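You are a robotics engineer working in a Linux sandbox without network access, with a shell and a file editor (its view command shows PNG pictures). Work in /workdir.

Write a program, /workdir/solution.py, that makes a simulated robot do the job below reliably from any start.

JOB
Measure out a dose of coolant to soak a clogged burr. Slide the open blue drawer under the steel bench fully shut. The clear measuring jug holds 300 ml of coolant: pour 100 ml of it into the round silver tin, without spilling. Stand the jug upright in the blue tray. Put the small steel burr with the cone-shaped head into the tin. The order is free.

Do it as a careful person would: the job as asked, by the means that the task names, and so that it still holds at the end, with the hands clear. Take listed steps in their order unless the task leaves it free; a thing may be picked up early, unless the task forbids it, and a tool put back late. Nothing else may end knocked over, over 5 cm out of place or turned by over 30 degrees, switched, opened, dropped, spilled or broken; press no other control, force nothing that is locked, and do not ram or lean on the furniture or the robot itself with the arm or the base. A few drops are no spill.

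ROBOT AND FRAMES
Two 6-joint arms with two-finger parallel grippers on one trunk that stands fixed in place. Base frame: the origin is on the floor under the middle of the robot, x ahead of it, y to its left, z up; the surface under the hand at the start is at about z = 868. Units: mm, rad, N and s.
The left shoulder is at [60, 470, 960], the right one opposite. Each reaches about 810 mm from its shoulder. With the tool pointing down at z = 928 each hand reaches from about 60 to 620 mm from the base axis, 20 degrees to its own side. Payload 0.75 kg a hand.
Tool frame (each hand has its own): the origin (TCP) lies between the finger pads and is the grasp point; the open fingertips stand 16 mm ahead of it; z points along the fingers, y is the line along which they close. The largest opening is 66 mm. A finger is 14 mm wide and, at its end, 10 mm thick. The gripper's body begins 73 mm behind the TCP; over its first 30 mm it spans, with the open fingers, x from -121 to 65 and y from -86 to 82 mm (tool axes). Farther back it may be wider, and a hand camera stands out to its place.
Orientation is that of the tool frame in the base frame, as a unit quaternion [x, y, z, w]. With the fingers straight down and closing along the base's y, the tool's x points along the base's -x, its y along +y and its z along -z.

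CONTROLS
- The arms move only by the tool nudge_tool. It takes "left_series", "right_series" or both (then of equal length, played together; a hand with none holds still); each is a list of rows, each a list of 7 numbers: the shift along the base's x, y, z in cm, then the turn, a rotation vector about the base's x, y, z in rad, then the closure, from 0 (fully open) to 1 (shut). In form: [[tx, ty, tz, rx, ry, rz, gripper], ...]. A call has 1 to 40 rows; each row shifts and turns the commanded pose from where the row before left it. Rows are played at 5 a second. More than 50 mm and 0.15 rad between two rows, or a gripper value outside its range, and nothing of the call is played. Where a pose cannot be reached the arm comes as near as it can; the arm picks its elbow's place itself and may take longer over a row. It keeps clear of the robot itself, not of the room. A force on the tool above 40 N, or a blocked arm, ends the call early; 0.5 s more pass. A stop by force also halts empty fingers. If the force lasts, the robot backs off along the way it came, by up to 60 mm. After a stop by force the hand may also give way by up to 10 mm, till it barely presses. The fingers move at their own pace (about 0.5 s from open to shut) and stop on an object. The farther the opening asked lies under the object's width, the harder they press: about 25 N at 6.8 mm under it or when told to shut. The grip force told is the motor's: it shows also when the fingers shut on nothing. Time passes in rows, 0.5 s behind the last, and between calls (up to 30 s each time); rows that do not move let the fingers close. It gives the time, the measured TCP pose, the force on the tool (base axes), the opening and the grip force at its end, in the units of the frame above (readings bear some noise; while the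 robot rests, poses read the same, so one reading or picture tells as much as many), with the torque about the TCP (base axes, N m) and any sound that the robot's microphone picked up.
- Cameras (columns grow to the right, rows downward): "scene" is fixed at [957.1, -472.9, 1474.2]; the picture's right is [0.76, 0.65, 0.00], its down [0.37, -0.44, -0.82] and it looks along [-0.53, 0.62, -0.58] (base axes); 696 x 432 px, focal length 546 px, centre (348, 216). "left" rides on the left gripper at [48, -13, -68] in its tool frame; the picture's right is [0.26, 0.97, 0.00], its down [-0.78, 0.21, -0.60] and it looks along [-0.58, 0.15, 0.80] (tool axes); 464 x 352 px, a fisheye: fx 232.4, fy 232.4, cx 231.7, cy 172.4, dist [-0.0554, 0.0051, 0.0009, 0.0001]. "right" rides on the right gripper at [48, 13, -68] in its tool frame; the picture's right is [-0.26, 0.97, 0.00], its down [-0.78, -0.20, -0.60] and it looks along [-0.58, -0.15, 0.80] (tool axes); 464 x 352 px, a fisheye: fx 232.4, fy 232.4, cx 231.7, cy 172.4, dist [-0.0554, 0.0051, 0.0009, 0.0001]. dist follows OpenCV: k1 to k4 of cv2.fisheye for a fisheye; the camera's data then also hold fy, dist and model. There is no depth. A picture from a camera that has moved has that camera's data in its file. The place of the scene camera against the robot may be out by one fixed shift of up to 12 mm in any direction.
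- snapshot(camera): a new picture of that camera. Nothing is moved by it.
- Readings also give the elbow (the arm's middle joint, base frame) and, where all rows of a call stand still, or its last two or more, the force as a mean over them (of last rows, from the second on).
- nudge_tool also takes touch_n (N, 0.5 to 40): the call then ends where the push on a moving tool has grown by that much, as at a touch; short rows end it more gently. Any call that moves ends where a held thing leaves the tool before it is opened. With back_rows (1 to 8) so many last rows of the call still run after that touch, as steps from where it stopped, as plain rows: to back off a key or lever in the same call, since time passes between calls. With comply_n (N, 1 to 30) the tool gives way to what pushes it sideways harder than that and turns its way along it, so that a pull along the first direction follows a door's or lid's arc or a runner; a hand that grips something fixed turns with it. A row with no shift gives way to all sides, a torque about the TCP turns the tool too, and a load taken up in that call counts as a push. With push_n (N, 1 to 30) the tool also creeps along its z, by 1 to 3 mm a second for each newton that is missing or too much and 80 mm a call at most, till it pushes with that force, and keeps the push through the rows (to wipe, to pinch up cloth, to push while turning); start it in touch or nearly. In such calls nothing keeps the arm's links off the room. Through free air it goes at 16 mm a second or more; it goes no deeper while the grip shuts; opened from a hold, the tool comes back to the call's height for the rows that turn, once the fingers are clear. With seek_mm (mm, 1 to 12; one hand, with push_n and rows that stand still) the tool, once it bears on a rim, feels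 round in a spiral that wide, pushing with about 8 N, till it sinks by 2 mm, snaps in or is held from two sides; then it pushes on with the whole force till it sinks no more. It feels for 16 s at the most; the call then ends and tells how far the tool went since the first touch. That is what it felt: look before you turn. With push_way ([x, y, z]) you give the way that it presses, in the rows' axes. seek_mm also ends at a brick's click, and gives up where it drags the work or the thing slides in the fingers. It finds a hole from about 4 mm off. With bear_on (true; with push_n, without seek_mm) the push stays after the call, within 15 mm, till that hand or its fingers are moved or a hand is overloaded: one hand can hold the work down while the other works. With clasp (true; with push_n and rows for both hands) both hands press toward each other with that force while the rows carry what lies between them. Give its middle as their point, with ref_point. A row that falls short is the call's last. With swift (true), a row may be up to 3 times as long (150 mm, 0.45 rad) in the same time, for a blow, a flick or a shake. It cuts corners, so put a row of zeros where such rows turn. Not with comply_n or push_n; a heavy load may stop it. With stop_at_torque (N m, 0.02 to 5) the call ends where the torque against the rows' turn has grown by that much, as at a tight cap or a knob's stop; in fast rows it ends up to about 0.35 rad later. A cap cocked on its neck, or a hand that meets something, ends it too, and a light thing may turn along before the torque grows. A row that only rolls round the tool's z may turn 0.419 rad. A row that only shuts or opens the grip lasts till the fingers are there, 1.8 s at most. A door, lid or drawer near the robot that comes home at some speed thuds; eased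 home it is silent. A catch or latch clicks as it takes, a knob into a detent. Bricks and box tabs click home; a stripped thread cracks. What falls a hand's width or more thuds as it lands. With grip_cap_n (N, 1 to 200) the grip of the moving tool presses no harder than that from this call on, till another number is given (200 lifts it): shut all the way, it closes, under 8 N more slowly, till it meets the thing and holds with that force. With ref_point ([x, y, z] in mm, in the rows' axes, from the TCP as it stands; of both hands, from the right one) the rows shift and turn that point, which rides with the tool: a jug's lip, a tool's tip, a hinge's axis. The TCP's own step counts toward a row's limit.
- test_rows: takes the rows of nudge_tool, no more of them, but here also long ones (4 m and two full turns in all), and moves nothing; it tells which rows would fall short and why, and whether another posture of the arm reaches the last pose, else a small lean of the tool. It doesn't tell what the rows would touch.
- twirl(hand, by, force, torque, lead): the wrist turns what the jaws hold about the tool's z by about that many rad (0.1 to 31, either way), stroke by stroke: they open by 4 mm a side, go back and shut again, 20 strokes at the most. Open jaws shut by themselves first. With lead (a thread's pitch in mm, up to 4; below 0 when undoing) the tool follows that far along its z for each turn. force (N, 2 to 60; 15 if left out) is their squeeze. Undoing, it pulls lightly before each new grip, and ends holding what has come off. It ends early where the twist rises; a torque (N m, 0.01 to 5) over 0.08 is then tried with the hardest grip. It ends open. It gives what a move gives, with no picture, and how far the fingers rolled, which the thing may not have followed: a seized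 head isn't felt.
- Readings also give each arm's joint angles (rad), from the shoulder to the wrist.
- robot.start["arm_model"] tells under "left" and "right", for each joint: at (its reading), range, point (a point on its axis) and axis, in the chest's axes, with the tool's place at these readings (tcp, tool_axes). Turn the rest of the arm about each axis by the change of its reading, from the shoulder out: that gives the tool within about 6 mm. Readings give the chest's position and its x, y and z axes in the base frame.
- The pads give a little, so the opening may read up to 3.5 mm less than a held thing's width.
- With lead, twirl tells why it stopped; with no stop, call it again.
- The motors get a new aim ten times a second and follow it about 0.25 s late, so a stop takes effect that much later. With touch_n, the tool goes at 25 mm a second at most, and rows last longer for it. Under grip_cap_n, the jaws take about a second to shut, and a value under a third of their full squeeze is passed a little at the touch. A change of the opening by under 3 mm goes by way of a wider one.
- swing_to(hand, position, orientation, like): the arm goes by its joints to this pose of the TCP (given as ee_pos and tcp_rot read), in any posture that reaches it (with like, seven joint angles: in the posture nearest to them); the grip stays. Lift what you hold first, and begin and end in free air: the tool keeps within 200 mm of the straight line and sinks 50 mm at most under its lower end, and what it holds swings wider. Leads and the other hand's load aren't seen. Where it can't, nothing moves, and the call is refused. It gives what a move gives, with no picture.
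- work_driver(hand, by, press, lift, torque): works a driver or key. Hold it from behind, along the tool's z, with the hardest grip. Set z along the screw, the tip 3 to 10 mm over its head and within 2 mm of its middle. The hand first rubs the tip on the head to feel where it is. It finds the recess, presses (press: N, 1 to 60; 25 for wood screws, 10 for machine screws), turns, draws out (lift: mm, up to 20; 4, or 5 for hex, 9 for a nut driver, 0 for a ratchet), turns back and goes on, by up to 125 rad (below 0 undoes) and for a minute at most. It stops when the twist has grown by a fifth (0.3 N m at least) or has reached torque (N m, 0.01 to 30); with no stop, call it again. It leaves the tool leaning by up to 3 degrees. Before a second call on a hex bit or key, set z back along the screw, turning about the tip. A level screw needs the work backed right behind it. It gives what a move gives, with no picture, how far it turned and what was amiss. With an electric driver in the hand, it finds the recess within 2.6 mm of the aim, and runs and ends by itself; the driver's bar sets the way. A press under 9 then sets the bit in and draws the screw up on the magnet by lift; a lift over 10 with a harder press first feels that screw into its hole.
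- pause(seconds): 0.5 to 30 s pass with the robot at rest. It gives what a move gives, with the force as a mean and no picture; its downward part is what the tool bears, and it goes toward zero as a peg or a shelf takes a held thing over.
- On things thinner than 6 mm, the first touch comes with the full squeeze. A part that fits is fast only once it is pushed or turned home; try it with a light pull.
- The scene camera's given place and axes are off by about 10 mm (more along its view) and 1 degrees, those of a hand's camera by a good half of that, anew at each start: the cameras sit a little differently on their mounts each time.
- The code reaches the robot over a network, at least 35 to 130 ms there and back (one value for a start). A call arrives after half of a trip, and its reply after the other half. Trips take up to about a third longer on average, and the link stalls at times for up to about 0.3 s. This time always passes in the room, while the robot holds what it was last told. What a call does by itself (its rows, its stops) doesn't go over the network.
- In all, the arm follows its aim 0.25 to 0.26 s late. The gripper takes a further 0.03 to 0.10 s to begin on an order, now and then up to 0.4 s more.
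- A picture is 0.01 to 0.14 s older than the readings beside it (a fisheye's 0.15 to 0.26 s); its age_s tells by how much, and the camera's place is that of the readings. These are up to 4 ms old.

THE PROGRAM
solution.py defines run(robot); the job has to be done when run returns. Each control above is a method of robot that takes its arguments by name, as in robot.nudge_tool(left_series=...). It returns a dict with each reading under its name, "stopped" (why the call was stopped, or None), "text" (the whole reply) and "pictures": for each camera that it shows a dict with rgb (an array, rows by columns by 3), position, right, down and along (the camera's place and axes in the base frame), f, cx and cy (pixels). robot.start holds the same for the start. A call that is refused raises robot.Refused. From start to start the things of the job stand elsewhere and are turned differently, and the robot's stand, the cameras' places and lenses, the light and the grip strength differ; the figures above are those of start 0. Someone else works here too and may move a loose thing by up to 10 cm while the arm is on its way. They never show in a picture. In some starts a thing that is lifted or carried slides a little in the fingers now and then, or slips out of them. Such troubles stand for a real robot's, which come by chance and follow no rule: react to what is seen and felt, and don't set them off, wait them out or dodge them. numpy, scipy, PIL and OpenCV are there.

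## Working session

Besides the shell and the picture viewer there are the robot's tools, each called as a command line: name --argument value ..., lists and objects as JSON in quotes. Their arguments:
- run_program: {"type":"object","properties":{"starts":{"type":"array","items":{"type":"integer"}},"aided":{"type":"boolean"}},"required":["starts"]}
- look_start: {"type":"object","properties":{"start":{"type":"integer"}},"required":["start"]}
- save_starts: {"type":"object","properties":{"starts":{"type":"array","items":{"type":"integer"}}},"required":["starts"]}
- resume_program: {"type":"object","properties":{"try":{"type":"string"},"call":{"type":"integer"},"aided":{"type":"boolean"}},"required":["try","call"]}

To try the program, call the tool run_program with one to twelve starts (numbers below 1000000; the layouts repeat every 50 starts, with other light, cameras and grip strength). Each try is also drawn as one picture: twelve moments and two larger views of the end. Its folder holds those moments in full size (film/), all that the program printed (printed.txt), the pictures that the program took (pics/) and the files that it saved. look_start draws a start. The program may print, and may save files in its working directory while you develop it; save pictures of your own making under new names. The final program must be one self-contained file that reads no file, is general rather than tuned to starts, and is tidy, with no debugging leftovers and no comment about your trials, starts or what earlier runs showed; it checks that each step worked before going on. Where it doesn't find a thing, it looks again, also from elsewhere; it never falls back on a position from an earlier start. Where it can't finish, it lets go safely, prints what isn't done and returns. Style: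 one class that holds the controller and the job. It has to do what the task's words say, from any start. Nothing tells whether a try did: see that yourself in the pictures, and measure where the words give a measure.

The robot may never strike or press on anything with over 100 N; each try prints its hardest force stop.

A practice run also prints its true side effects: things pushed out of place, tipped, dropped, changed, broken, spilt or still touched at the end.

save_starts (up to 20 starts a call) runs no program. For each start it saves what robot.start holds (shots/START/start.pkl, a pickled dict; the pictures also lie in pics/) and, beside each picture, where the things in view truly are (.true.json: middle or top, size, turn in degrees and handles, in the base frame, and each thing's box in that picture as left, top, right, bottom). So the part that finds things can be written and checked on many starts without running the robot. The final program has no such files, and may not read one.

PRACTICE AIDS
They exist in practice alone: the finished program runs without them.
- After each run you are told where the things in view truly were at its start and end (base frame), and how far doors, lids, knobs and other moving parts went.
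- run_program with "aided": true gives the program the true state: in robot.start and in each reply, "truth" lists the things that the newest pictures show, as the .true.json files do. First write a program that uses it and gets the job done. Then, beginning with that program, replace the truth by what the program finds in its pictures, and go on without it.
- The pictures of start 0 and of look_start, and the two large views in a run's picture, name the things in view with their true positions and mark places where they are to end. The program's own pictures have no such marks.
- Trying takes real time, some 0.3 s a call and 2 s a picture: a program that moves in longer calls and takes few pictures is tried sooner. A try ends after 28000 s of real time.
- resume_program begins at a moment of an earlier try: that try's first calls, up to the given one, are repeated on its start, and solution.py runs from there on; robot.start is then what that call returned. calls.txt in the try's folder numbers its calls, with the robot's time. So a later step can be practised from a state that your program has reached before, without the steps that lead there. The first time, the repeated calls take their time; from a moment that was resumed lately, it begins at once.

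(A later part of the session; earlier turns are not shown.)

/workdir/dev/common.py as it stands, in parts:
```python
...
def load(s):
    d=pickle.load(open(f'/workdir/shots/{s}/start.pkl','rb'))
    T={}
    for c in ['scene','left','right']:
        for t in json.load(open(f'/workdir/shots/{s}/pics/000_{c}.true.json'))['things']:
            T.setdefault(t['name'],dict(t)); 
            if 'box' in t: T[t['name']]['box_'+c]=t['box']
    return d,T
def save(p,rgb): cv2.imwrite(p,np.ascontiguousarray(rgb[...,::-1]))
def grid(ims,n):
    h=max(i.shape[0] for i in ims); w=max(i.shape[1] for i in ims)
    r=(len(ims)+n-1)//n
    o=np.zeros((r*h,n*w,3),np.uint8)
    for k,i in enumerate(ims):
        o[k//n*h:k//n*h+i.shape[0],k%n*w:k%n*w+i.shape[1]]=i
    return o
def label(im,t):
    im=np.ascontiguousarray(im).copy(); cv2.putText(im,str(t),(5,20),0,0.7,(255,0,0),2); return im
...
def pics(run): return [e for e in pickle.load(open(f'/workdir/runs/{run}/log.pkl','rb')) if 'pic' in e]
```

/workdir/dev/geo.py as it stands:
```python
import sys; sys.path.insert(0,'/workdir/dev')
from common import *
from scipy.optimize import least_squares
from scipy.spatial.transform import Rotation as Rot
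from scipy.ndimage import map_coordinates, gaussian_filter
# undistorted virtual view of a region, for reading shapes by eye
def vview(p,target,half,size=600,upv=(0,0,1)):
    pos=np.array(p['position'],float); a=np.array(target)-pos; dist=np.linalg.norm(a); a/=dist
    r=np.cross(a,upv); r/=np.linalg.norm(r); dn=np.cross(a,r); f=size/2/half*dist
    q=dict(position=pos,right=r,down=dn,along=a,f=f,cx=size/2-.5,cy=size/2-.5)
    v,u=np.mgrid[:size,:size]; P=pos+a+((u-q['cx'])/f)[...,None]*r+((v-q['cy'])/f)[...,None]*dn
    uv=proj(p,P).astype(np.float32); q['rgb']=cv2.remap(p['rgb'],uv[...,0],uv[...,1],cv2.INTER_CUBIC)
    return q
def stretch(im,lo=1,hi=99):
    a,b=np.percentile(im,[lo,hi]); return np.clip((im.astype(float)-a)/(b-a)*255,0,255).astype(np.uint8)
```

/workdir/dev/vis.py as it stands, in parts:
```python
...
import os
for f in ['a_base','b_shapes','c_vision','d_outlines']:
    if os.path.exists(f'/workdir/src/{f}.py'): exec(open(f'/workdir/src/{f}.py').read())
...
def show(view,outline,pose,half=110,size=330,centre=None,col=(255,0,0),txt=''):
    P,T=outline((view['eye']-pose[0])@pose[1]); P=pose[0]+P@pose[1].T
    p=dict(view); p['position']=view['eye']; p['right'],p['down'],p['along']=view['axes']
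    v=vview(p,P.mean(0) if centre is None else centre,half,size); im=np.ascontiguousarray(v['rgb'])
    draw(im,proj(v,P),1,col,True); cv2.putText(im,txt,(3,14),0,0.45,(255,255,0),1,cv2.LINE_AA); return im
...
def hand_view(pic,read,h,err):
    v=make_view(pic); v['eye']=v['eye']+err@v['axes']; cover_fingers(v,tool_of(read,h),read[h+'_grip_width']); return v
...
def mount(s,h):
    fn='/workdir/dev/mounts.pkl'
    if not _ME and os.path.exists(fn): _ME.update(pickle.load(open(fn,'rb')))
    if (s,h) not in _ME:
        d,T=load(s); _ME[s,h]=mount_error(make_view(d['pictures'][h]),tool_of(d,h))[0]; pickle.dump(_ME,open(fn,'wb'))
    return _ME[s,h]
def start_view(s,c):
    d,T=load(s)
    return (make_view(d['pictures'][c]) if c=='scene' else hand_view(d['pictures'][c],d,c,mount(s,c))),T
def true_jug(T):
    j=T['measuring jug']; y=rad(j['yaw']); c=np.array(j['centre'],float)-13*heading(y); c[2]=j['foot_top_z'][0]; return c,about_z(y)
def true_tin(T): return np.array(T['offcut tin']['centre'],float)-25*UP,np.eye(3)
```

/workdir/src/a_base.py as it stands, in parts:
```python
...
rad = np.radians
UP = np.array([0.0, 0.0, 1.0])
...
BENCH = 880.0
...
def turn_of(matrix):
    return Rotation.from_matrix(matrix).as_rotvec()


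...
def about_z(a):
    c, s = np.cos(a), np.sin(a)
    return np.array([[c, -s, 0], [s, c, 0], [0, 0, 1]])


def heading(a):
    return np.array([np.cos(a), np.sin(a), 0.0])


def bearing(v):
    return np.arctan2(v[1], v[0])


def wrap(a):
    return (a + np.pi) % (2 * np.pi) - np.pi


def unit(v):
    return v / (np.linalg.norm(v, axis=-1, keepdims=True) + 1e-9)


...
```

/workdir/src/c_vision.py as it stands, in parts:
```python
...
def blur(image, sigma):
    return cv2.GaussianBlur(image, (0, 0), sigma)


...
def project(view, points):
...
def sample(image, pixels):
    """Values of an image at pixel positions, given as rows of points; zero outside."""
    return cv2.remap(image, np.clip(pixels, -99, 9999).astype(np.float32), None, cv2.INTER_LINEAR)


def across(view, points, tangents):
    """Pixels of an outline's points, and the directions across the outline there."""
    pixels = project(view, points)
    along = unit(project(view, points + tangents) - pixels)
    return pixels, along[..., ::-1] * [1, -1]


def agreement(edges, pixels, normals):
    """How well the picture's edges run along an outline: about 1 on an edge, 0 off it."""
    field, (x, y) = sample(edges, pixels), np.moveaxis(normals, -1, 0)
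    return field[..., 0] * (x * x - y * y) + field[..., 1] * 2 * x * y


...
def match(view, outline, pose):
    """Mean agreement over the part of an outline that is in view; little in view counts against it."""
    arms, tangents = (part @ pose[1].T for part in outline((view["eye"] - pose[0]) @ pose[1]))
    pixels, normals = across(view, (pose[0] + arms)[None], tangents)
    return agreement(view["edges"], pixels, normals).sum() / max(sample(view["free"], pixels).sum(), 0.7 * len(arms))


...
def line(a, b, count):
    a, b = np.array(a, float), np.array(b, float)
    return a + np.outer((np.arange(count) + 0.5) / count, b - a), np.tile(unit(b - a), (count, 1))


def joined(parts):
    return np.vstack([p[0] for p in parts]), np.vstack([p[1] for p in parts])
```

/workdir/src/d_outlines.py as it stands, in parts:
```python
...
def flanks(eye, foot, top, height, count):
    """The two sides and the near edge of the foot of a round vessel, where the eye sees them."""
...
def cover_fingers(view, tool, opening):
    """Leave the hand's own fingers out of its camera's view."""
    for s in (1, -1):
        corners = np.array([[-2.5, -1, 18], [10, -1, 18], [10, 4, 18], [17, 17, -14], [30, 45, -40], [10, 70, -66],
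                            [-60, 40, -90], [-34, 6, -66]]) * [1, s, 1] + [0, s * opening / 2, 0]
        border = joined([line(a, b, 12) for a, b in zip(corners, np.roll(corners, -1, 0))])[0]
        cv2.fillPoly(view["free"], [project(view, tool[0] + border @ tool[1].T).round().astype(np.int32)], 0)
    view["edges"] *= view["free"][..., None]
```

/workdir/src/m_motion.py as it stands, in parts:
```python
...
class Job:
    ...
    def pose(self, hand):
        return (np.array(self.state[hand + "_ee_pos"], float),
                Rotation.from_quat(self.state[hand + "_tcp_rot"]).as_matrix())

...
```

View /workdir/dev/a.png

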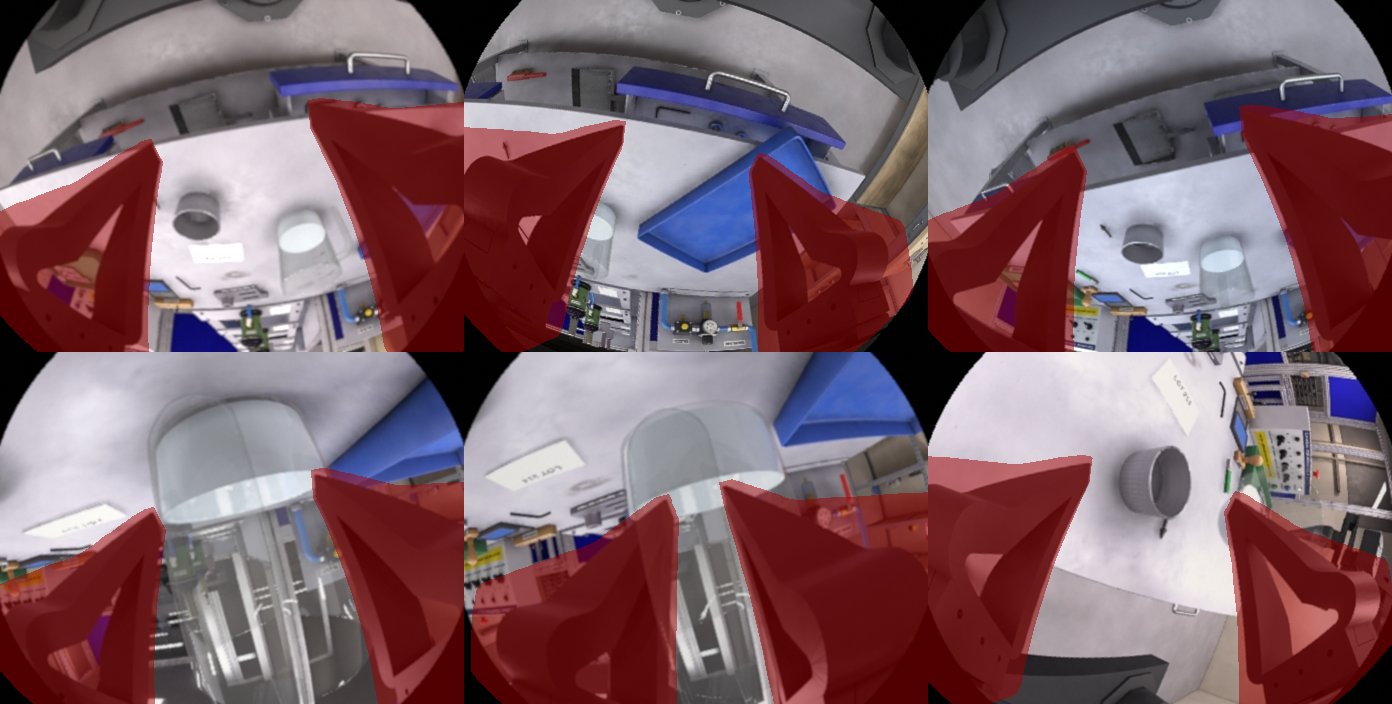

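```bash
cd /workdir && sed -i 's/\[30, 45, -40\], \[10, 70, -66\]/[22, 42, -42], [8, 70, -66]/' src/d_outlines.py && cat > dev/t6.py <<'E'
from vis import *
def seek(v,outline,pose,span=45,step=4):
    P,Tn=(p@pose[1].T for p in outline((v['eye']-pose[0])@pose[1])); g=np.mgrid[-span:span+1:step,-span:span+1:step,0:1].reshape(3,-1).T
    sc=agreement(blur(v['edges'],1.5),*across(v,pose[0]+g[:,None]+P,Tn)).mean(1); return pose[0]+g[sc.argmax()],pose[1]
SP=np.array([20,20,10,.05,.05,1e-3])
def tin(G): return lambda eye: joined([arc(G['rim'],50),*flanks(eye,G['foot'],G['top'],50,8)])
def jug(G): return lambda eye: joined([arc(G['liq'],G['lev']),arc(60,145,-2.4,2.4,36),*flanks(eye,G['foot'],G['top'],145,20)])
V=[]
for s in range(40):
    for c in('right','scene'):
        v,T=start_view(s,c); V.append((s,c,v,T))
L=pics('011_start7'); V2=[(7,'L',hand_view(L[i]['pic'],L[i]['read'],L[i]['cam'],mount(7,L[i]['cam'])),L[i]['T']) for i in (0,1,5,7)]
for name,mk,G,steps,tp in [('tin',tin,dict(rim=44,foot=44,top=44),dict(foot=.4,top=.4,rim=.3),true_tin),('jug',jug,dict(liq=50.5,lev=42,foot=48,top=60),dict(liq=.4,lev=.7,foot=.4,top=.4),true_jug)]:
    F=[(v,*fit(v,mk(G),seek(v,mk(G),tp(T)),SP),s,c,tp(T)) for s,c,v,T in V+V2]
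    print(name,np.sort([f[2] for f in F]).round(2)[::5]*10)
    good=[f for f in F if f[2]>0.45]
    for it in range(2):
        for k,st in steps.items():
            sc=[np.mean([fit(f[0],mk({**G,k:G[k]+i*st}),f[1],SP,(2,1.5,1.2))[1] for f in good]) for i in(-3,-1.5,0,1.5,3)]
            c=np.polyfit([-3,-1.5,0,1.5,3],sc,2); G[k]+=st*(np.clip(-c[1]/2/c[0],-3,3) if c[0]<0 else np.sign(c[1])*3)
        print({k:round(float(x),2) for k,x in G.items()},max(sc))
    F=[(f[0],*fit(f[0],mk(G),f[1],SP),*f[3:]) for f in F]
    for c in('right','scene'):
        D=np.array([np.r_[f[1][0]-f[5][0],np.degrees(turn_of(f[1][1]@f[5][1].T))] for f in F if f[4]==c and f[2]>.45]); print(c,len(D),D.mean(0),D.std(0))
    save(f'dev/{name}.png',grid([show(f[0],mk(G),f[1],70 if name=='tin' else 120,260,txt=f'{f[3]} {f[4]} {f[2]:.2f} {(f[1][0]-f[5][0]).round()}') for f in F[6:22]+F[-4:]],5))
E
time python dev/t6.py
```

```text
tin [ 1.8  5.7  7.   7.2  7.3  7.7  8.   8.2  8.4  8.5  8.8  8.9  9.   9.1  9.5  9.7 10. ]
{'rim': 43.1, 'foot': 43.57, 'top': 42.8} 0.8866365846134915
{'rim': 43.03, 'foot': 43.21, 'top': 42.46} 0.8883488954475421
right 40 [ 7.  -4.6 -7.1  0.1  1.1 -0. ] [11.8 13.8  8.5  1.4  2.1  0. ]
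scene 39 [ 1.8 -1.8 -3.7  1.3 -0.4 -0. ] [12.8 18.4  3.8  1.1  0.8  0. ]
jug [1.1 3.2 5.4 6.2 6.4 6.8 7.  7.1 7.2 7.3 7.4 7.5 7.6 7.8 7.9 8.1 8.4]
{'liq': 50.9, 'lev': 41.44, 'foot': 47.8, 'top': 60.78} 0.7387469224345581
{'liq': 50.98, 'lev': 41.46, 'foot': 47.69, 'top': 60.78} 0.7389803088019147
right 35 [ 5.7 -2.2 -3.  -0.1 -0.8  0. ] [11.5 15.8  9.1  1.8  2.   0. ]
scene 40 [ 1.  -0.9 -2.8  0.1  0.1  0. ] [12.8 18.9  6.1  0.9  0.9  0. ]
real	0m59.600s
user	0m56.783s
sys	0m2.061s
```

View /workdir/dev/tin.png

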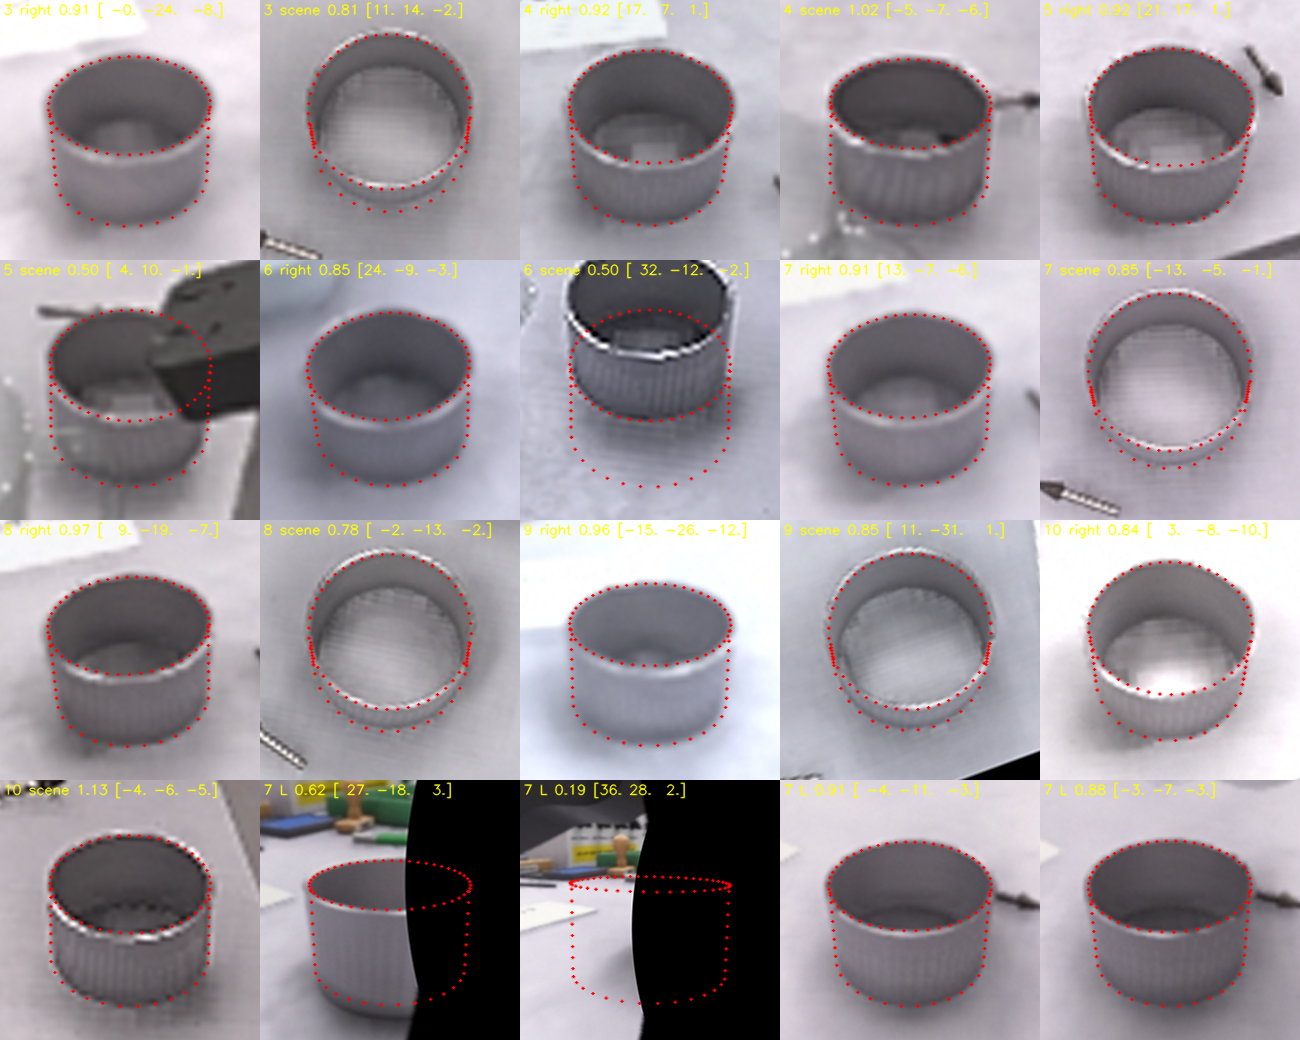

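View /workdir/dev/jug.png

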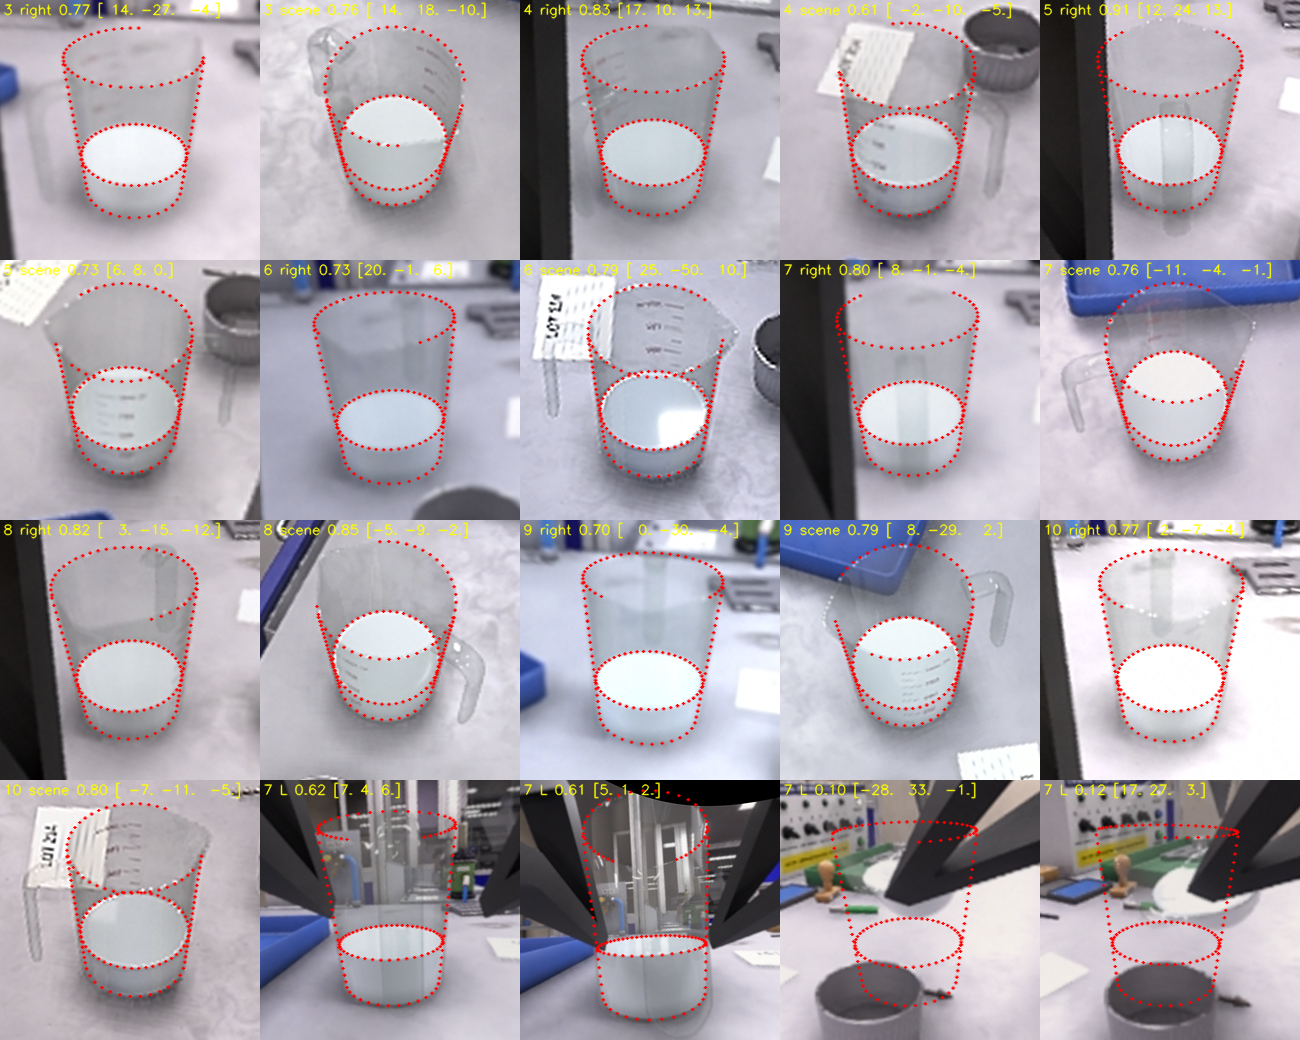

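```bash
cd /workdir && cat >> dev/vis.py <<'E'
def seek(v,outline,pose,span=60,step=4):
    P,Tn=(p@pose[1].T for p in outline((v['eye']-pose[0])@pose[1])); g=np.mgrid[-span:span+1:step,-span:span+1:step,0:1].reshape(3,-1).T
    sc=agreement(blur(v['edges'],1.5),*across(v,pose[0]+g[:,None]+P,Tn)).mean(1); return pose[0]+g[sc.argmax()],pose[1]
E
cat > dev/t7.py <<'E'
from vis import *
SP=np.array([20,20,10,.05,.05,1e-3])
jug=lambda eye: joined([arc(51,41.5),arc(60,145,-2.4,2.4,36),*flanks(eye,47.7,60.8,145,20)])
A=[[],[],[]]
r,z=np.meshgrid(np.arange(-90,120,1/3),np.arange(165,-10,-1/3)); a,b=np.meshgrid(np.arange(-90,120,1/3),np.arange(87.5,-87.5,-1/3))
for s in range(40):
    for c in('right','scene'):
        v,T=start_view(s,c); f,m=fit(v,jug,seek(v,jug,true_jug(T)),SP)
        if m<.6: continue
        e=(v['eye']-f[0]-90*UP)@f[1]; E=np.linalg.norm(v['edges'],axis=2)
        def get(P): return sample(E,project(v,f[0]+P@f[1].T))
        if abs(unit(e)[1])>.55: A[0].append(get(np.dstack([r,0*r,z])))
        A[1].append(get(np.dstack([a,b,0*a+145])))
        if abs(unit(e)[0])>.5: A[2].append(get(np.dstack([0*r+93,r,z])))
ims=[]
for k in range(3):
    im=np.dstack([stretch(np.mean(A[k],0))]*3).copy(); print(len(A[k]))
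    for x in range(-80,120,20): cv2.line(im,((x+90)*3,0),((x+90)*3,525),(200,0,0) if x else (0,200,0),1); cv2.putText(im,str(x),((x+90)*3,12),0,.4,(255,255,0))
    for y in (range(0,161,20) if k!=1 else range(-80,81,20)):
        yy=int(((165 if k!=1 else 87.5)-y)*3); cv2.line(im,(0,yy),(630,yy),(200,0,0),1); cv2.putText(im,str(y),(0,yy),0,.4,(255,255,0))
    ims.append(im)
save('dev/a.png',grid(ims,2))
E
time python dev/t7.py
```

```text
28
71
28
real	0m13.092s
user	0m11.695s
sys	0m1.915s
```

View /workdir/dev/a.png

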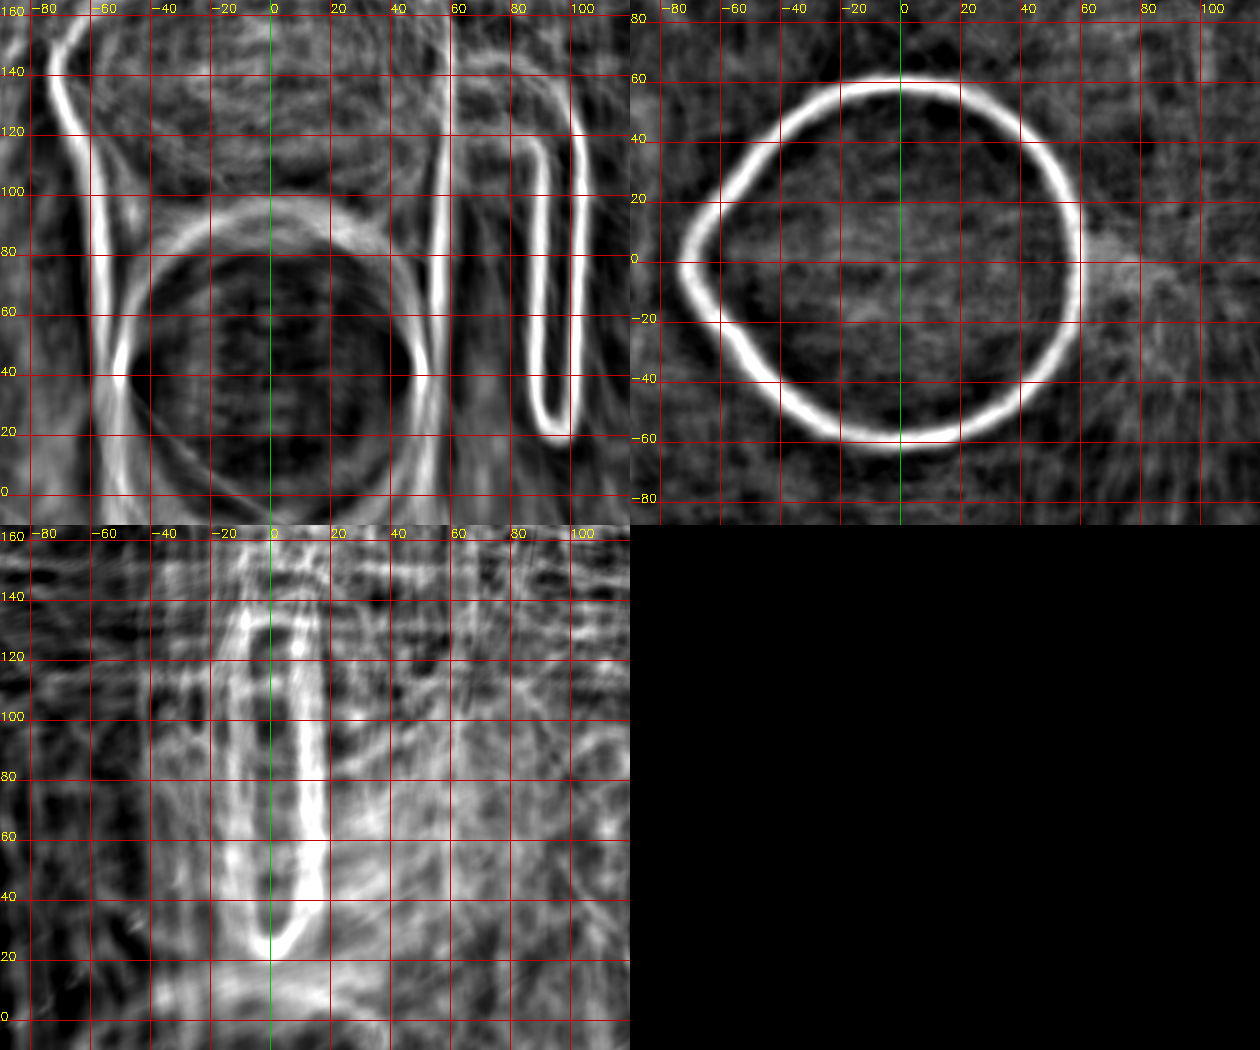

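```bash
cd /workdir && cat >> src/d_outlines.py <<'E'


def tin_outline(eye):
    return joined([arc(42.3, 50), *flanks(eye, 42.8, 42.8, 50, 8)])


def jug_body(eye, level):
    """What shows of the jug however it is turned; level is the height of the coolant in it."""
    return joined([arc(47.3 + 0.089 * level, level), arc(59.5, 145, count=40), *flanks(eye, 47.7, 60.8, 145, 18)])


def jug_handle(eye):
    """The handle, a bent bar of oval section along the jug's +x, and the spout opposite."""
    knots = np.array([[62, 132], [76, 132], [88, 128], [94.5, 118], [96, 104], [95.5, 80], [95, 55], [94, 30]])
    r, z = (np.interp(np.arange(0, 7, 0.33), np.arange(8), column) for column in knots.T)
    middle = np.stack([r, 0 * r, z], 1)
    along = unit(np.gradient(middle, axis=0))
    side, face = unit(np.cross(along, eye - middle)), np.cross(along, [0, 1, 0])
    a, b = 4.0 * (side * face).sum(1), 11.5 * side[:, 1]
    offset = (4.0 * a[:, None] * face + 11.5 * np.outer(b, [0, 1, 0])) / np.hypot(a, b)[:, None]
    angle = np.linspace(-0.5, 0.5, 14)
    radius = -59.5 - 13 * np.exp(-0.5 * (angle / 0.25) ** 2)
    spout = np.stack([radius * np.cos(angle), radius * np.sin(angle), np.full(14, 145)], 1)
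    return joined([(middle + offset, along), (middle - offset, along), (spout, unit(np.gradient(spout, axis=0)))])


def jug_outline(eye, level):
    points, tangents = jug_body(eye, level)
    plain = (points[:, 2] < 110) | (points[:, 0] > -50)
    return joined([(points[plain], tangents[plain]), jug_handle(eye)])


# ---------------------------------------------------------------- finding the things

def bench_grid(near, span, step):
    return np.mgrid[-span:span + 1:step, -span:span + 1:step, 0:1].reshape(3, -1).T + [near[0], near[1], BENCH]


def peaks(places, score, count, apart):
    """The best places that lie well apart."""
    found, score = [], score.copy()
    for _ in range(count):
        found.append(places[score.argmax()])
        score[np.linalg.norm(places - found[-1], axis=1) < apart] = -9
    return found


def ring_means(view, channel, places, radii, z):
    """Means of a channel on rings about each of many places."""
    means = []
    for radius in radii:
        pixels = project(view, places[:, None] + arc(radius, z, count=10)[0])
        free = sample(view["free"], pixels)
        means.append((sample(view[channel], pixels) * free).sum(1) / (free.sum(1) + 0.01))
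    return means


def find_round(view, outline, radius, z, near, span, prior):
    """The best fit of a vessel that stands on the bench and shows a circle of this radius at this height."""
    places = bench_grid(near, span, 5)
    points, tangents = arc(radius, z, count=28)
    score = agreement(blur(view["edges"], 1.5), *across(view, places[:, None] + points, tangents)).mean(1)
    starts = peaks(places, score + prior(places), 4, 25)
    fits = [fit(view, outline, (place, np.eye(3)), STANDING) for place in starts]
    return max(((pose, score + prior(pose[0][None])[0]) for pose, score in fits), key=lambda f: f[1])


STANDING = np.array([20, 20, 10, 0.05, 0.05, 1e-3])


def find_tin(view, near, span):
    def not_coolant(places):
        inner, outer = ring_means(view, "light", places, (30, 62), 50)
        return -np.clip(3 * (inner - outer), 0, 0.4)
    return find_round(view, tin_outline, 42.3, 50, near, span, not_coolant)


def find_jug(view, near, span, level):
    def greenish(places):
        inner, outer = ring_means(view, "green", places, (35, 85), level)
        return np.clip(15 * (inner - outer) - 0.3, -0.4, 0)
    return find_round(view, lambda eye: jug_body(eye, level), 47.3 + 0.089 * level, level, near, span, greenish)


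def turn_scores(view, pose):
    """For each turn of the jug, degree by degree, how well the picture shows the handle there."""
    parts = [(axes, *jug_handle((view["eye"] - pose[0]) @ axes))
             for axes in (pose[1] @ about_z(a) for a in rad(np.arange(0, 360, 2)))]
    points, tangents = np.array([p @ axes.T for axes, p, t in parts]), np.array([t @ axes.T for axes, p, t in parts])
    return agreement(blur(view["edges"], 0.6), *across(view, pose[0] + points, tangents)).mean(1)
E
cat > dev/t8.py <<'E'
from vis import *
import time
ims=[]
for s in range(40):
    line_=f'{s:2d}'; tot=0
    for c in('right','scene'):
        v,T=start_view(s,c); t0=time.time()
        tp,ts=find_tin(v,[550,-200],300); jp,js=find_jug(v,[550,-100],300,41.5); sc=turn_scores(v,jp); y=T['measuring jug']['yaw']
        k=sc.argmax(); far=np.abs(wrap(rad(np.arange(0,360,2)-2*k)))>.3
        if js>.5: tot=tot+sc
        line_+=f' | tin {np.linalg.norm(tp[0]-true_tin(T)[0]):3.0f} {ts:.2f} jug {np.linalg.norm(jp[0]-true_jug(T)[0]):3.0f} {js:.2f} yaw {np.degrees(wrap(rad(2*k-y))):4.0f} {sc[k]:.2f} {sc[far].max():.2f}'
    k=np.argmax(tot); far=np.abs(wrap(rad(np.arange(0,360,2)-2*k)))>.3
    print(line_,f'|| {np.degrees(wrap(rad(2*k-y))):4.0f} {tot[k]:.2f} {tot[far].max():.2f} t={time.time()-t0:.1f}')
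E
time python dev/t8.py
```

```text
 0 | tin  21 0.88 jug  29 0.72 yaw  156 0.23 0.20 | tin  15 1.04 jug  12 0.74 yaw    2 0.26 0.19 ||  156 0.36 0.31 t=0.4
 1 | tin  15 0.76 jug  27 0.59 yaw    2 0.31 0.21 | tin  21 0.92 jug  12 0.73 yaw   -2 0.44 0.23 ||    2 0.71 0.26 t=0.4
 2 | tin  23 0.78 jug  19 0.53 yaw  176 0.14 0.09 | tin  12 0.71 jug   8 0.68 yaw    2 0.30 0.24 ||  176 0.35 0.30 t=0.4
 3 | tin  23 0.90 jug  31 0.73 yaw   -5 0.36 0.29 | tin  17 0.74 jug  23 0.73 yaw   -1 0.34 0.22 ||   -1 0.60 0.32 t=0.4
 4 | tin  17 0.91 jug  24 0.83 yaw  179 0.33 0.24 | tin   7 1.00 jug   9 0.61 yaw   -1 0.39 0.31 ||   -1 0.61 0.38 t=0.4
 5 | tin  26 0.91 jug  30 0.86 yaw    3 0.37 0.20 | tin 256 0.38 jug  10 0.70 yaw  -37 0.24 0.22 ||    3 0.43 0.30 t=0.4
 6 | tin  22 0.85 jug  22 0.70 yaw    1 0.39 0.27 | tin  62 1.02 jug  61 0.73 yaw   55 0.29 0.28 ||    1 0.66 0.52 t=0.4
 7 | tin  11 0.91 jug   9 0.76 yaw  141 0.26 0.19 | tin  15 0.72 jug  11 0.72 yaw   -1 0.39 0.18 ||    1 0.55 0.28 t=0.4
 8 | tin  18 0.95 jug  18 0.81 yaw    1 0.48 0.26 | tin  15 0.66 jug  11 0.83 yaw    1 0.48 0.25 ||    1 0.96 0.35 t=0.5
 9 | tin  32 0.94 jug  31 0.69 yaw   -5 0.29 0.21 | tin  35 0.77 jug  30 0.77 yaw    1 0.29 0.21 ||   -5 0.34 0.31 t=0.5
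10 | tin   8 0.82 jug   8 0.66 yaw   32 0.32 0.32 | tin   5 1.14 jug  11 0.78 yaw    0 0.43 0.30 ||    0 0.75 0.46 t=0.5
11 | tin  23 0.96 jug  27 0.76 yaw    2 0.49 0.21 | tin  17 0.75 jug  23 0.68 yaw    2 0.42 0.23 ||    2 0.92 0.30 t=0.4
12 | tin  30 0.81 jug  29 0.68 yaw   -1 0.28 0.21 | tin  25 0.98 jug  16 0.71 yaw    1 0.44 0.25 ||   -1 0.68 0.28 t=0.4
13 | tin  24 0.98 jug  29 0.69 yaw   43 0.24 0.22 | tin  19 0.82 jug  22 0.71 yaw    1 0.42 0.17 ||    1 0.62 0.34 t=0.5
14 | tin  20 0.99 jug  36 0.21 yaw  -75 0.12 0.07 | tin   7 0.78 jug   3 0.69 yaw  161 0.31 0.28 ||  161 0.31 0.28 t=0.4
15 | tin  18 0.92 jug  24 0.76 yaw    0 0.31 0.25 | tin  15 0.83 jug  20 0.72 yaw    0 0.40 0.17 ||    0 0.71 0.31 t=0.4
16 | tin  16 0.76 jug  23 0.76 yaw   -1 0.40 0.24 | tin  63 0.77 jug  53 0.57 yaw    3 0.40 0.23 ||   -1 0.68 0.34 t=0.4
17 | tin  28 0.77 jug  36 0.74 yaw   -5 0.26 0.25 | tin  29 0.90 jug  29 0.70 yaw    1 0.36 0.16 ||    1 0.57 0.35 t=0.4
18 | tin   8 1.01 jug 142 0.17 yaw   57 0.23 0.21 | tin  30 0.98 jug  31 0.77 yaw   -1 0.48 0.24 ||   -1 0.48 0.24 t=0.4
19 | tin  19 0.89 jug  29 0.81 yaw    0 0.47 0.22 | tin  13 1.03 jug  15 0.72 yaw    0 0.36 0.28 ||    0 0.83 0.43 t=0.4
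20 | tin  12 1.01 jug  15 0.70 yaw   -1 0.38 0.19 | tin  15 0.83 jug  16 0.64 yaw  -13 0.32 0.21 ||    1 0.64 0.39 t=0.5
21 | tin  12 0.77 jug  13 0.75 yaw   -1 0.27 0.19 | tin  12 0.95 jug  13 0.63 yaw   -1 0.31 0.19 ||   -1 0.58 0.26 t=0.4
22 | tin  13 0.86 jug  14 0.65 yaw -176 0.19 0.17 | tin  11 0.72 jug  10 0.78 yaw    0 0.40 0.17 ||    0 0.55 0.28 t=0.5
23 | tin   5 1.07 jug   4 0.66 yaw  169 0.14 0.13 | tin  13 0.86 jug  19 0.74 yaw  149 0.21 0.20 ||   59 0.33 0.29 t=0.4
24 | tin  17 0.98 jug  14 0.69 yaw   -1 0.23 0.19 | tin  20 0.95 jug  24 0.78 yaw   -1 0.52 0.18 ||   -1 0.75 0.34 t=0.4
25 | tin  35 0.96 jug  34 0.78 yaw   -3 0.50 0.16 | tin  25 0.90 jug  24 0.86 yaw    1 0.26 0.24 ||   -1 0.67 0.34 t=0.4
26 | tin  24 0.85 jug  26 0.63 yaw   -5 0.13 0.10 | tin  25 0.71 jug  25 0.71 yaw   -1 0.36 0.15 ||   -1 0.47 0.19 t=0.5
27 | tin  28 0.89 jug  21 0.55 yaw   -4 0.38 0.13 | tin  20 0.75 jug  24 0.85 yaw    2 0.43 0.21 ||   -2 0.59 0.25 t=0.5
28 | tin  20 0.90 jug  29 0.42 yaw  152 0.18 0.13 | tin  10 0.87 jug   4 0.74 yaw   70 0.24 0.24 ||   70 0.24 0.24 t=0.6
29 | tin  35 0.95 jug  26 0.72 yaw  131 0.19 0.18 | tin  16 0.80 jug  13 0.73 yaw    1 0.33 0.17 ||    1 0.42 0.22 t=0.6
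30 | tin  13 0.91 jug  11 0.74 yaw  -86 0.23 0.20 | tin  52 0.94 jug  42 0.71 yaw    4 0.34 0.32 || -180 0.45 0.41 t=0.6
31 | tin  20 0.92 jug  18 0.46 yaw -150 0.15 0.14 | tin   4 0.75 jug  10 0.78 yaw    0 0.28 0.25 ||    0 0.28 0.25 t=0.6
32 | tin  20 1.03 jug  17 0.72 yaw -143 0.23 0.23 | tin  11 0.81 jug  13 0.82 yaw   -1 0.42 0.20 ||    3 0.56 0.32 t=0.5
33 | tin  16 0.93 jug   5 0.71 yaw   -3 0.33 0.27 | tin  37 0.86 jug  37 0.73 yaw    1 0.34 0.21 ||   -3 0.53 0.31 t=0.4
34 | tin  15 0.81 jug  13 0.69 yaw   -1 0.65 0.12 | tin  18 0.86 jug  21 0.75 yaw    1 0.47 0.27 ||   -1 1.09 0.30 t=0.6
35 | tin  31 0.77 jug  19 0.74 yaw   -2 0.31 0.20 | tin  23 0.86 jug  27 0.69 yaw    2 0.45 0.23 ||   -2 0.69 0.36 t=0.6
36 | tin  15 1.01 jug  22 0.63 yaw  155 0.16 0.16 | tin   5 0.92 jug   5 0.75 yaw    3 0.31 0.26 ||    1 0.43 0.32 t=0.6
37 | tin  20 0.74 jug 249 0.19 yaw  -14 0.16 0.14 | tin   9 1.03 jug  17 0.70 yaw    2 0.40 0.30 ||    2 0.40 0.30 t=0.6
38 | tin  16 0.91 jug  16 0.57 yaw    1 0.49 0.14 | tin  16 0.95 jug  14 0.70 yaw   -1 0.47 0.20 ||    1 0.92 0.24 t=0.9
39 | tin   8 0.94 jug  21 0.21 yaw  -87 0.15 0.09 | tin  29 0.71 jug  34 0.64 yaw -107 0.25 0.16 || -107 0.25 0.16 t=0.8
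real	0m45.731s
user	0m43.631s
sys	0m3.101s
```

```bash
cd /workdir && cat > dev/t9.py <<'E'
from vis import *
import collections
N=collections.defaultdict(list)
for s in range(40):
    d,T=load(s); b=np.array(T['cone burr']['centre']) if 'cone burr' in T else None
    for k,t in T.items():
        if 'centre' in t and b is not None: N[k].append(np.array(t['centre'])-b*[1,1,0])
    assert T['left bench drawer']['axis']==[-1,0,0] and T['left bench drawer']['now']==60
for k,v in N.items():
    v=np.array(v); print(f'{k:24s}',len(v),np.median(v,0),v.std(0))
ims=[]
for r,s in(('004_start7',7),('008_start7',7)):
  for i,e in enumerate(pics(r)):
    if e['cam']=='right':
        dist=np.linalg.norm(e['pic']['position']-np.array([463,-300,885])); 
        if dist<330: ims.append(label(vview(e['pic'],[463,-300,885],60,260,(1,0,0))['rgb'],f'{r[:3]} {i} {dist:.0f}'))
for s in (3,7,8,1,2,10,13,16):
    d,T=load(s); ims.append(label(vview(d['pictures']['scene'],T['cone burr']['centre'],60,260,(1,0,0))['rgb'],s))
save('dev/a.png',grid(ims,5))
E
python dev/t9.py
```

```text
left bench drawer        40 [-22. 500. 780.] [0. 0. 0.]
measuring jug            40 [ 45. 256. 952.] [68.6 34.1  0. ]
offcut tin               40 [ 37.  82. 905.] [50.3 43.9  0. ]
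cone burr                40 [  0.   0. 885.] [0. 0. 0.]
hex key                  39 [-73. 370. 751.] [0. 0. 0.]
blue parts tray          21 [106. 602. 900.] [32.8 49.1  0. ]
spanner                  1 [ 37. 480. 754.] [0. 0. 0.]
index card               2 [202.  80. 881.] [0. 0. 0.]
```

View /workdir/dev/a.png

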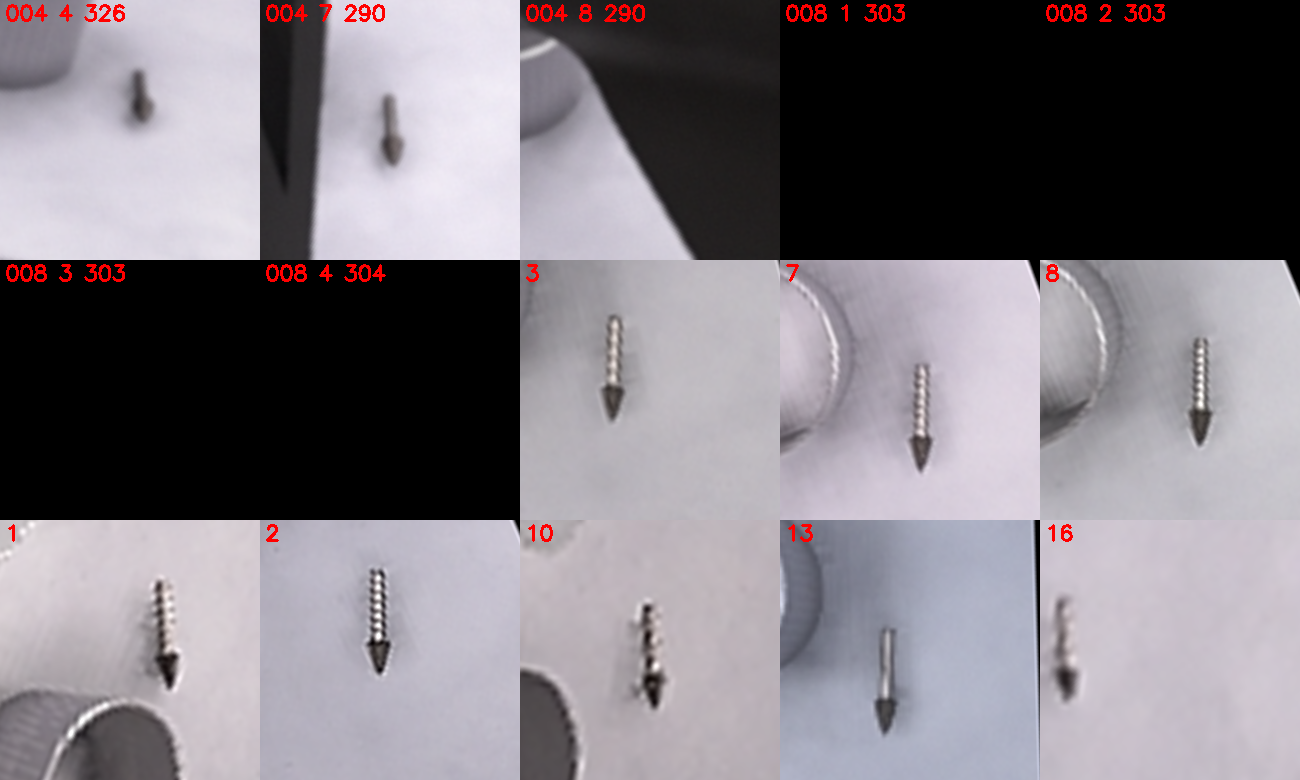

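```bash
cd /workdir && cat > src/e_find.py <<'E'


def burr_outline(eye):
    """The burr lies along its x with the cone ahead."""
    side, lift = unit(np.cross([1, 0, 0], eye)), 4.5 * UP
    parts = [line(lift + [-25, 0, 0] - 3 * side, lift + [-25, 0, 0] + 3 * side, 2)]
    for s in (side, -side):
        parts += [line(lift + [-24, 0, 0] + 3 * s, lift + [7, 0, 0] + 3 * s, 12),
                  line(lift + [10, 0, 0] + 5.5 * s, lift + [25, 0, 0] + s, 9)]
    return joined(parts)


def find_burr(view, near, span):
    """Look for the head as a small dark spot, then for the shank that goes with it."""
    places = bench_grid(near, span, 3) + 5 * UP
    pixels = project(view, places[:, None] + np.vstack([[0, 0, 0], arc(15, 0, count=10)[0]]))
    light = sample(view["light"], pixels)
    spot = (np.sort(light[:, 1:], axis=1)[:, 2] - light[:, 0]) * (sample(view["free"], pixels).min(axis=1) > 0.5)
    edges, found = blur(view["edges"], 0.6), []
    for head in peaks(places, spot, 12, 20):
        poses = [(head - 5 * UP - 15 * heading(a), about_z(a)) for a in rad(np.arange(0, 360, 10))]
        start = max(poses, key=lambda pose: match(dict(view, edges=edges), burr_outline, pose))
        pose, score = fit(view, burr_outline, start, np.array([5, 5, 5, 1e-3, 1e-3, 0.2]), (2, 1.5, 1.2, 1))
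        around = project(view, (pose[0] + (arc(1, 0)[0] * [40, 17, 1]) @ pose[1].T)[None])
        clutter = np.minimum(np.linalg.norm(sample(view["edges"], around), axis=-1), 0.5).mean()
        found.append((pose, score - clutter + min(spot[np.linalg.norm(places - head, axis=1).argmin()] - 0.3, 0)))
    return max(found, key=lambda f: f[1])


def paint(view):
    """Masks of the tray's sky blue, of the drawers' violet blue, and of what is plainly neither."""
    r, g, b = np.moveaxis(np.log(blur(view["rgb"].astype(np.float32), 1.0) + 10), -1, 0)
    cast = view["light"] > np.percentile(view["light"], 60)
    cast &= np.abs(b - r) < 0.25
    g, b = g - np.median((g - r)[cast]), b - np.median((b - r)[cast])
    blue, sky = b - r > 0.35, g - r > 0.25 * (b - r)
    plain = (b - r < 0.2) & (view["light"] > np.median(view["light"][cast]) - 0.45)
    return (view["free"] * mask for mask in (blue & sky, blue & ~sky, plain))


def find_tray(views):
    """Middle and turn of the rectangle that covers the most blue and the least bare bench."""
    places = bench_grid([600, 200], 600, 10).reshape(121, 121, 3)
    votes, seen = 0, 0
    for view in views:
        sky, _, plain = paint(view)
        pixels = project(view, places + 22 * UP)
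        votes, seen = votes + sample(sky - plain, pixels), seen + sample(sky + plain, pixels)
    votes, offsets = votes / np.maximum(seen, 1), bench_grid([0, 0], 250, 10).reshape(51, 51, 3)
    best = (None, 0.0)
    for axes in (about_z(a) for a in rad(np.arange(0, 180, 3))):
        inside = np.clip(([210, 135] - np.abs(offsets @ axes)[..., :2]) / 10, 0, 1).prod(axis=2)
        cover = cv2.filter2D(votes, -1, inside / inside.sum(), borderType=cv2.BORDER_CONSTANT)
        if cover.max() > best[1]:
            best = ((places.reshape(-1, 3)[cover.argmax()], axes), cover.max())
    return best
E
sed -i "s/'d_outlines'\]/'d_outlines','e_find']/" dev/vis.py
cat > dev/t10.py <<'E'
from vis import *
import time
ims=[]
for s in range(40):
    line_=f'{s:2d}'; V={}
    for c in('right','scene','left'): V[c],T=start_view(s,c)
    for c in('right','scene'):
        t0=time.time(); bp,bs=find_burr(V[c],[550,-250],300)
        line_+=f' | burr {np.linalg.norm(bp[0]-T["cone burr"]["centre"]):3.0f} {np.degrees(wrap(bearing(bp[1][:,0])-np.pi)):4.0f} {bs:.2f} t{time.time()-t0:.1f}'
    for vs in ([V['scene']],[V['left']],list(V.values())):
        tp,ts=find_tray(vs); r=T['raw tray']
        line_+=f' | tray {np.linalg.norm(tp[0]-r["top"]):3.0f} {(np.degrees(bearing(tp[1][:,0]))-r["yaw"]+90)%180-90:4.0f} {ts:.2f}' if tp else ' | none'
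    print(line_)
    if s<6:
        for c in('scene','left'):
            a,b,p=paint(V[c]); ims.append(cv2.resize((V[c]['rgb']*.5+np.dstack([b,a,p])*127).astype(np.uint8),(400,280)))
save('dev/a.png',grid(ims,4))
E
time python dev/t10.py; grep -rh -o "cylinder burr[^;]*;" runs/*/printed.txt runs/*/calls.txt | head -3
```

```text
Traceback (most recent call last):
  File "/workdir/dev/t10.py", line 8, in <module>
    t0=time.time(); bp,bs=find_burr(V[c],[550,-250],300)
                          ~~~~~~~~~^^^^^^^^^^^^^^^^^^^^^
  File "<string>", line 17, in find_burr
  File "<string>", line 37, in sample
cv2.error: OpenCV(4.12.0) /io/opencv/modules/imgproc/src/imgwarp.cpp:1713: error: (-215:Assertion failed) dst.cols < SHRT_MAX && dst.rows < SHRT_MAX && src.cols < SHRT_MAX && src.rows < SHRT_MAX in function 'remap'


real	0m1.749s
user	0m1.368s
sys	0m0.281s
```

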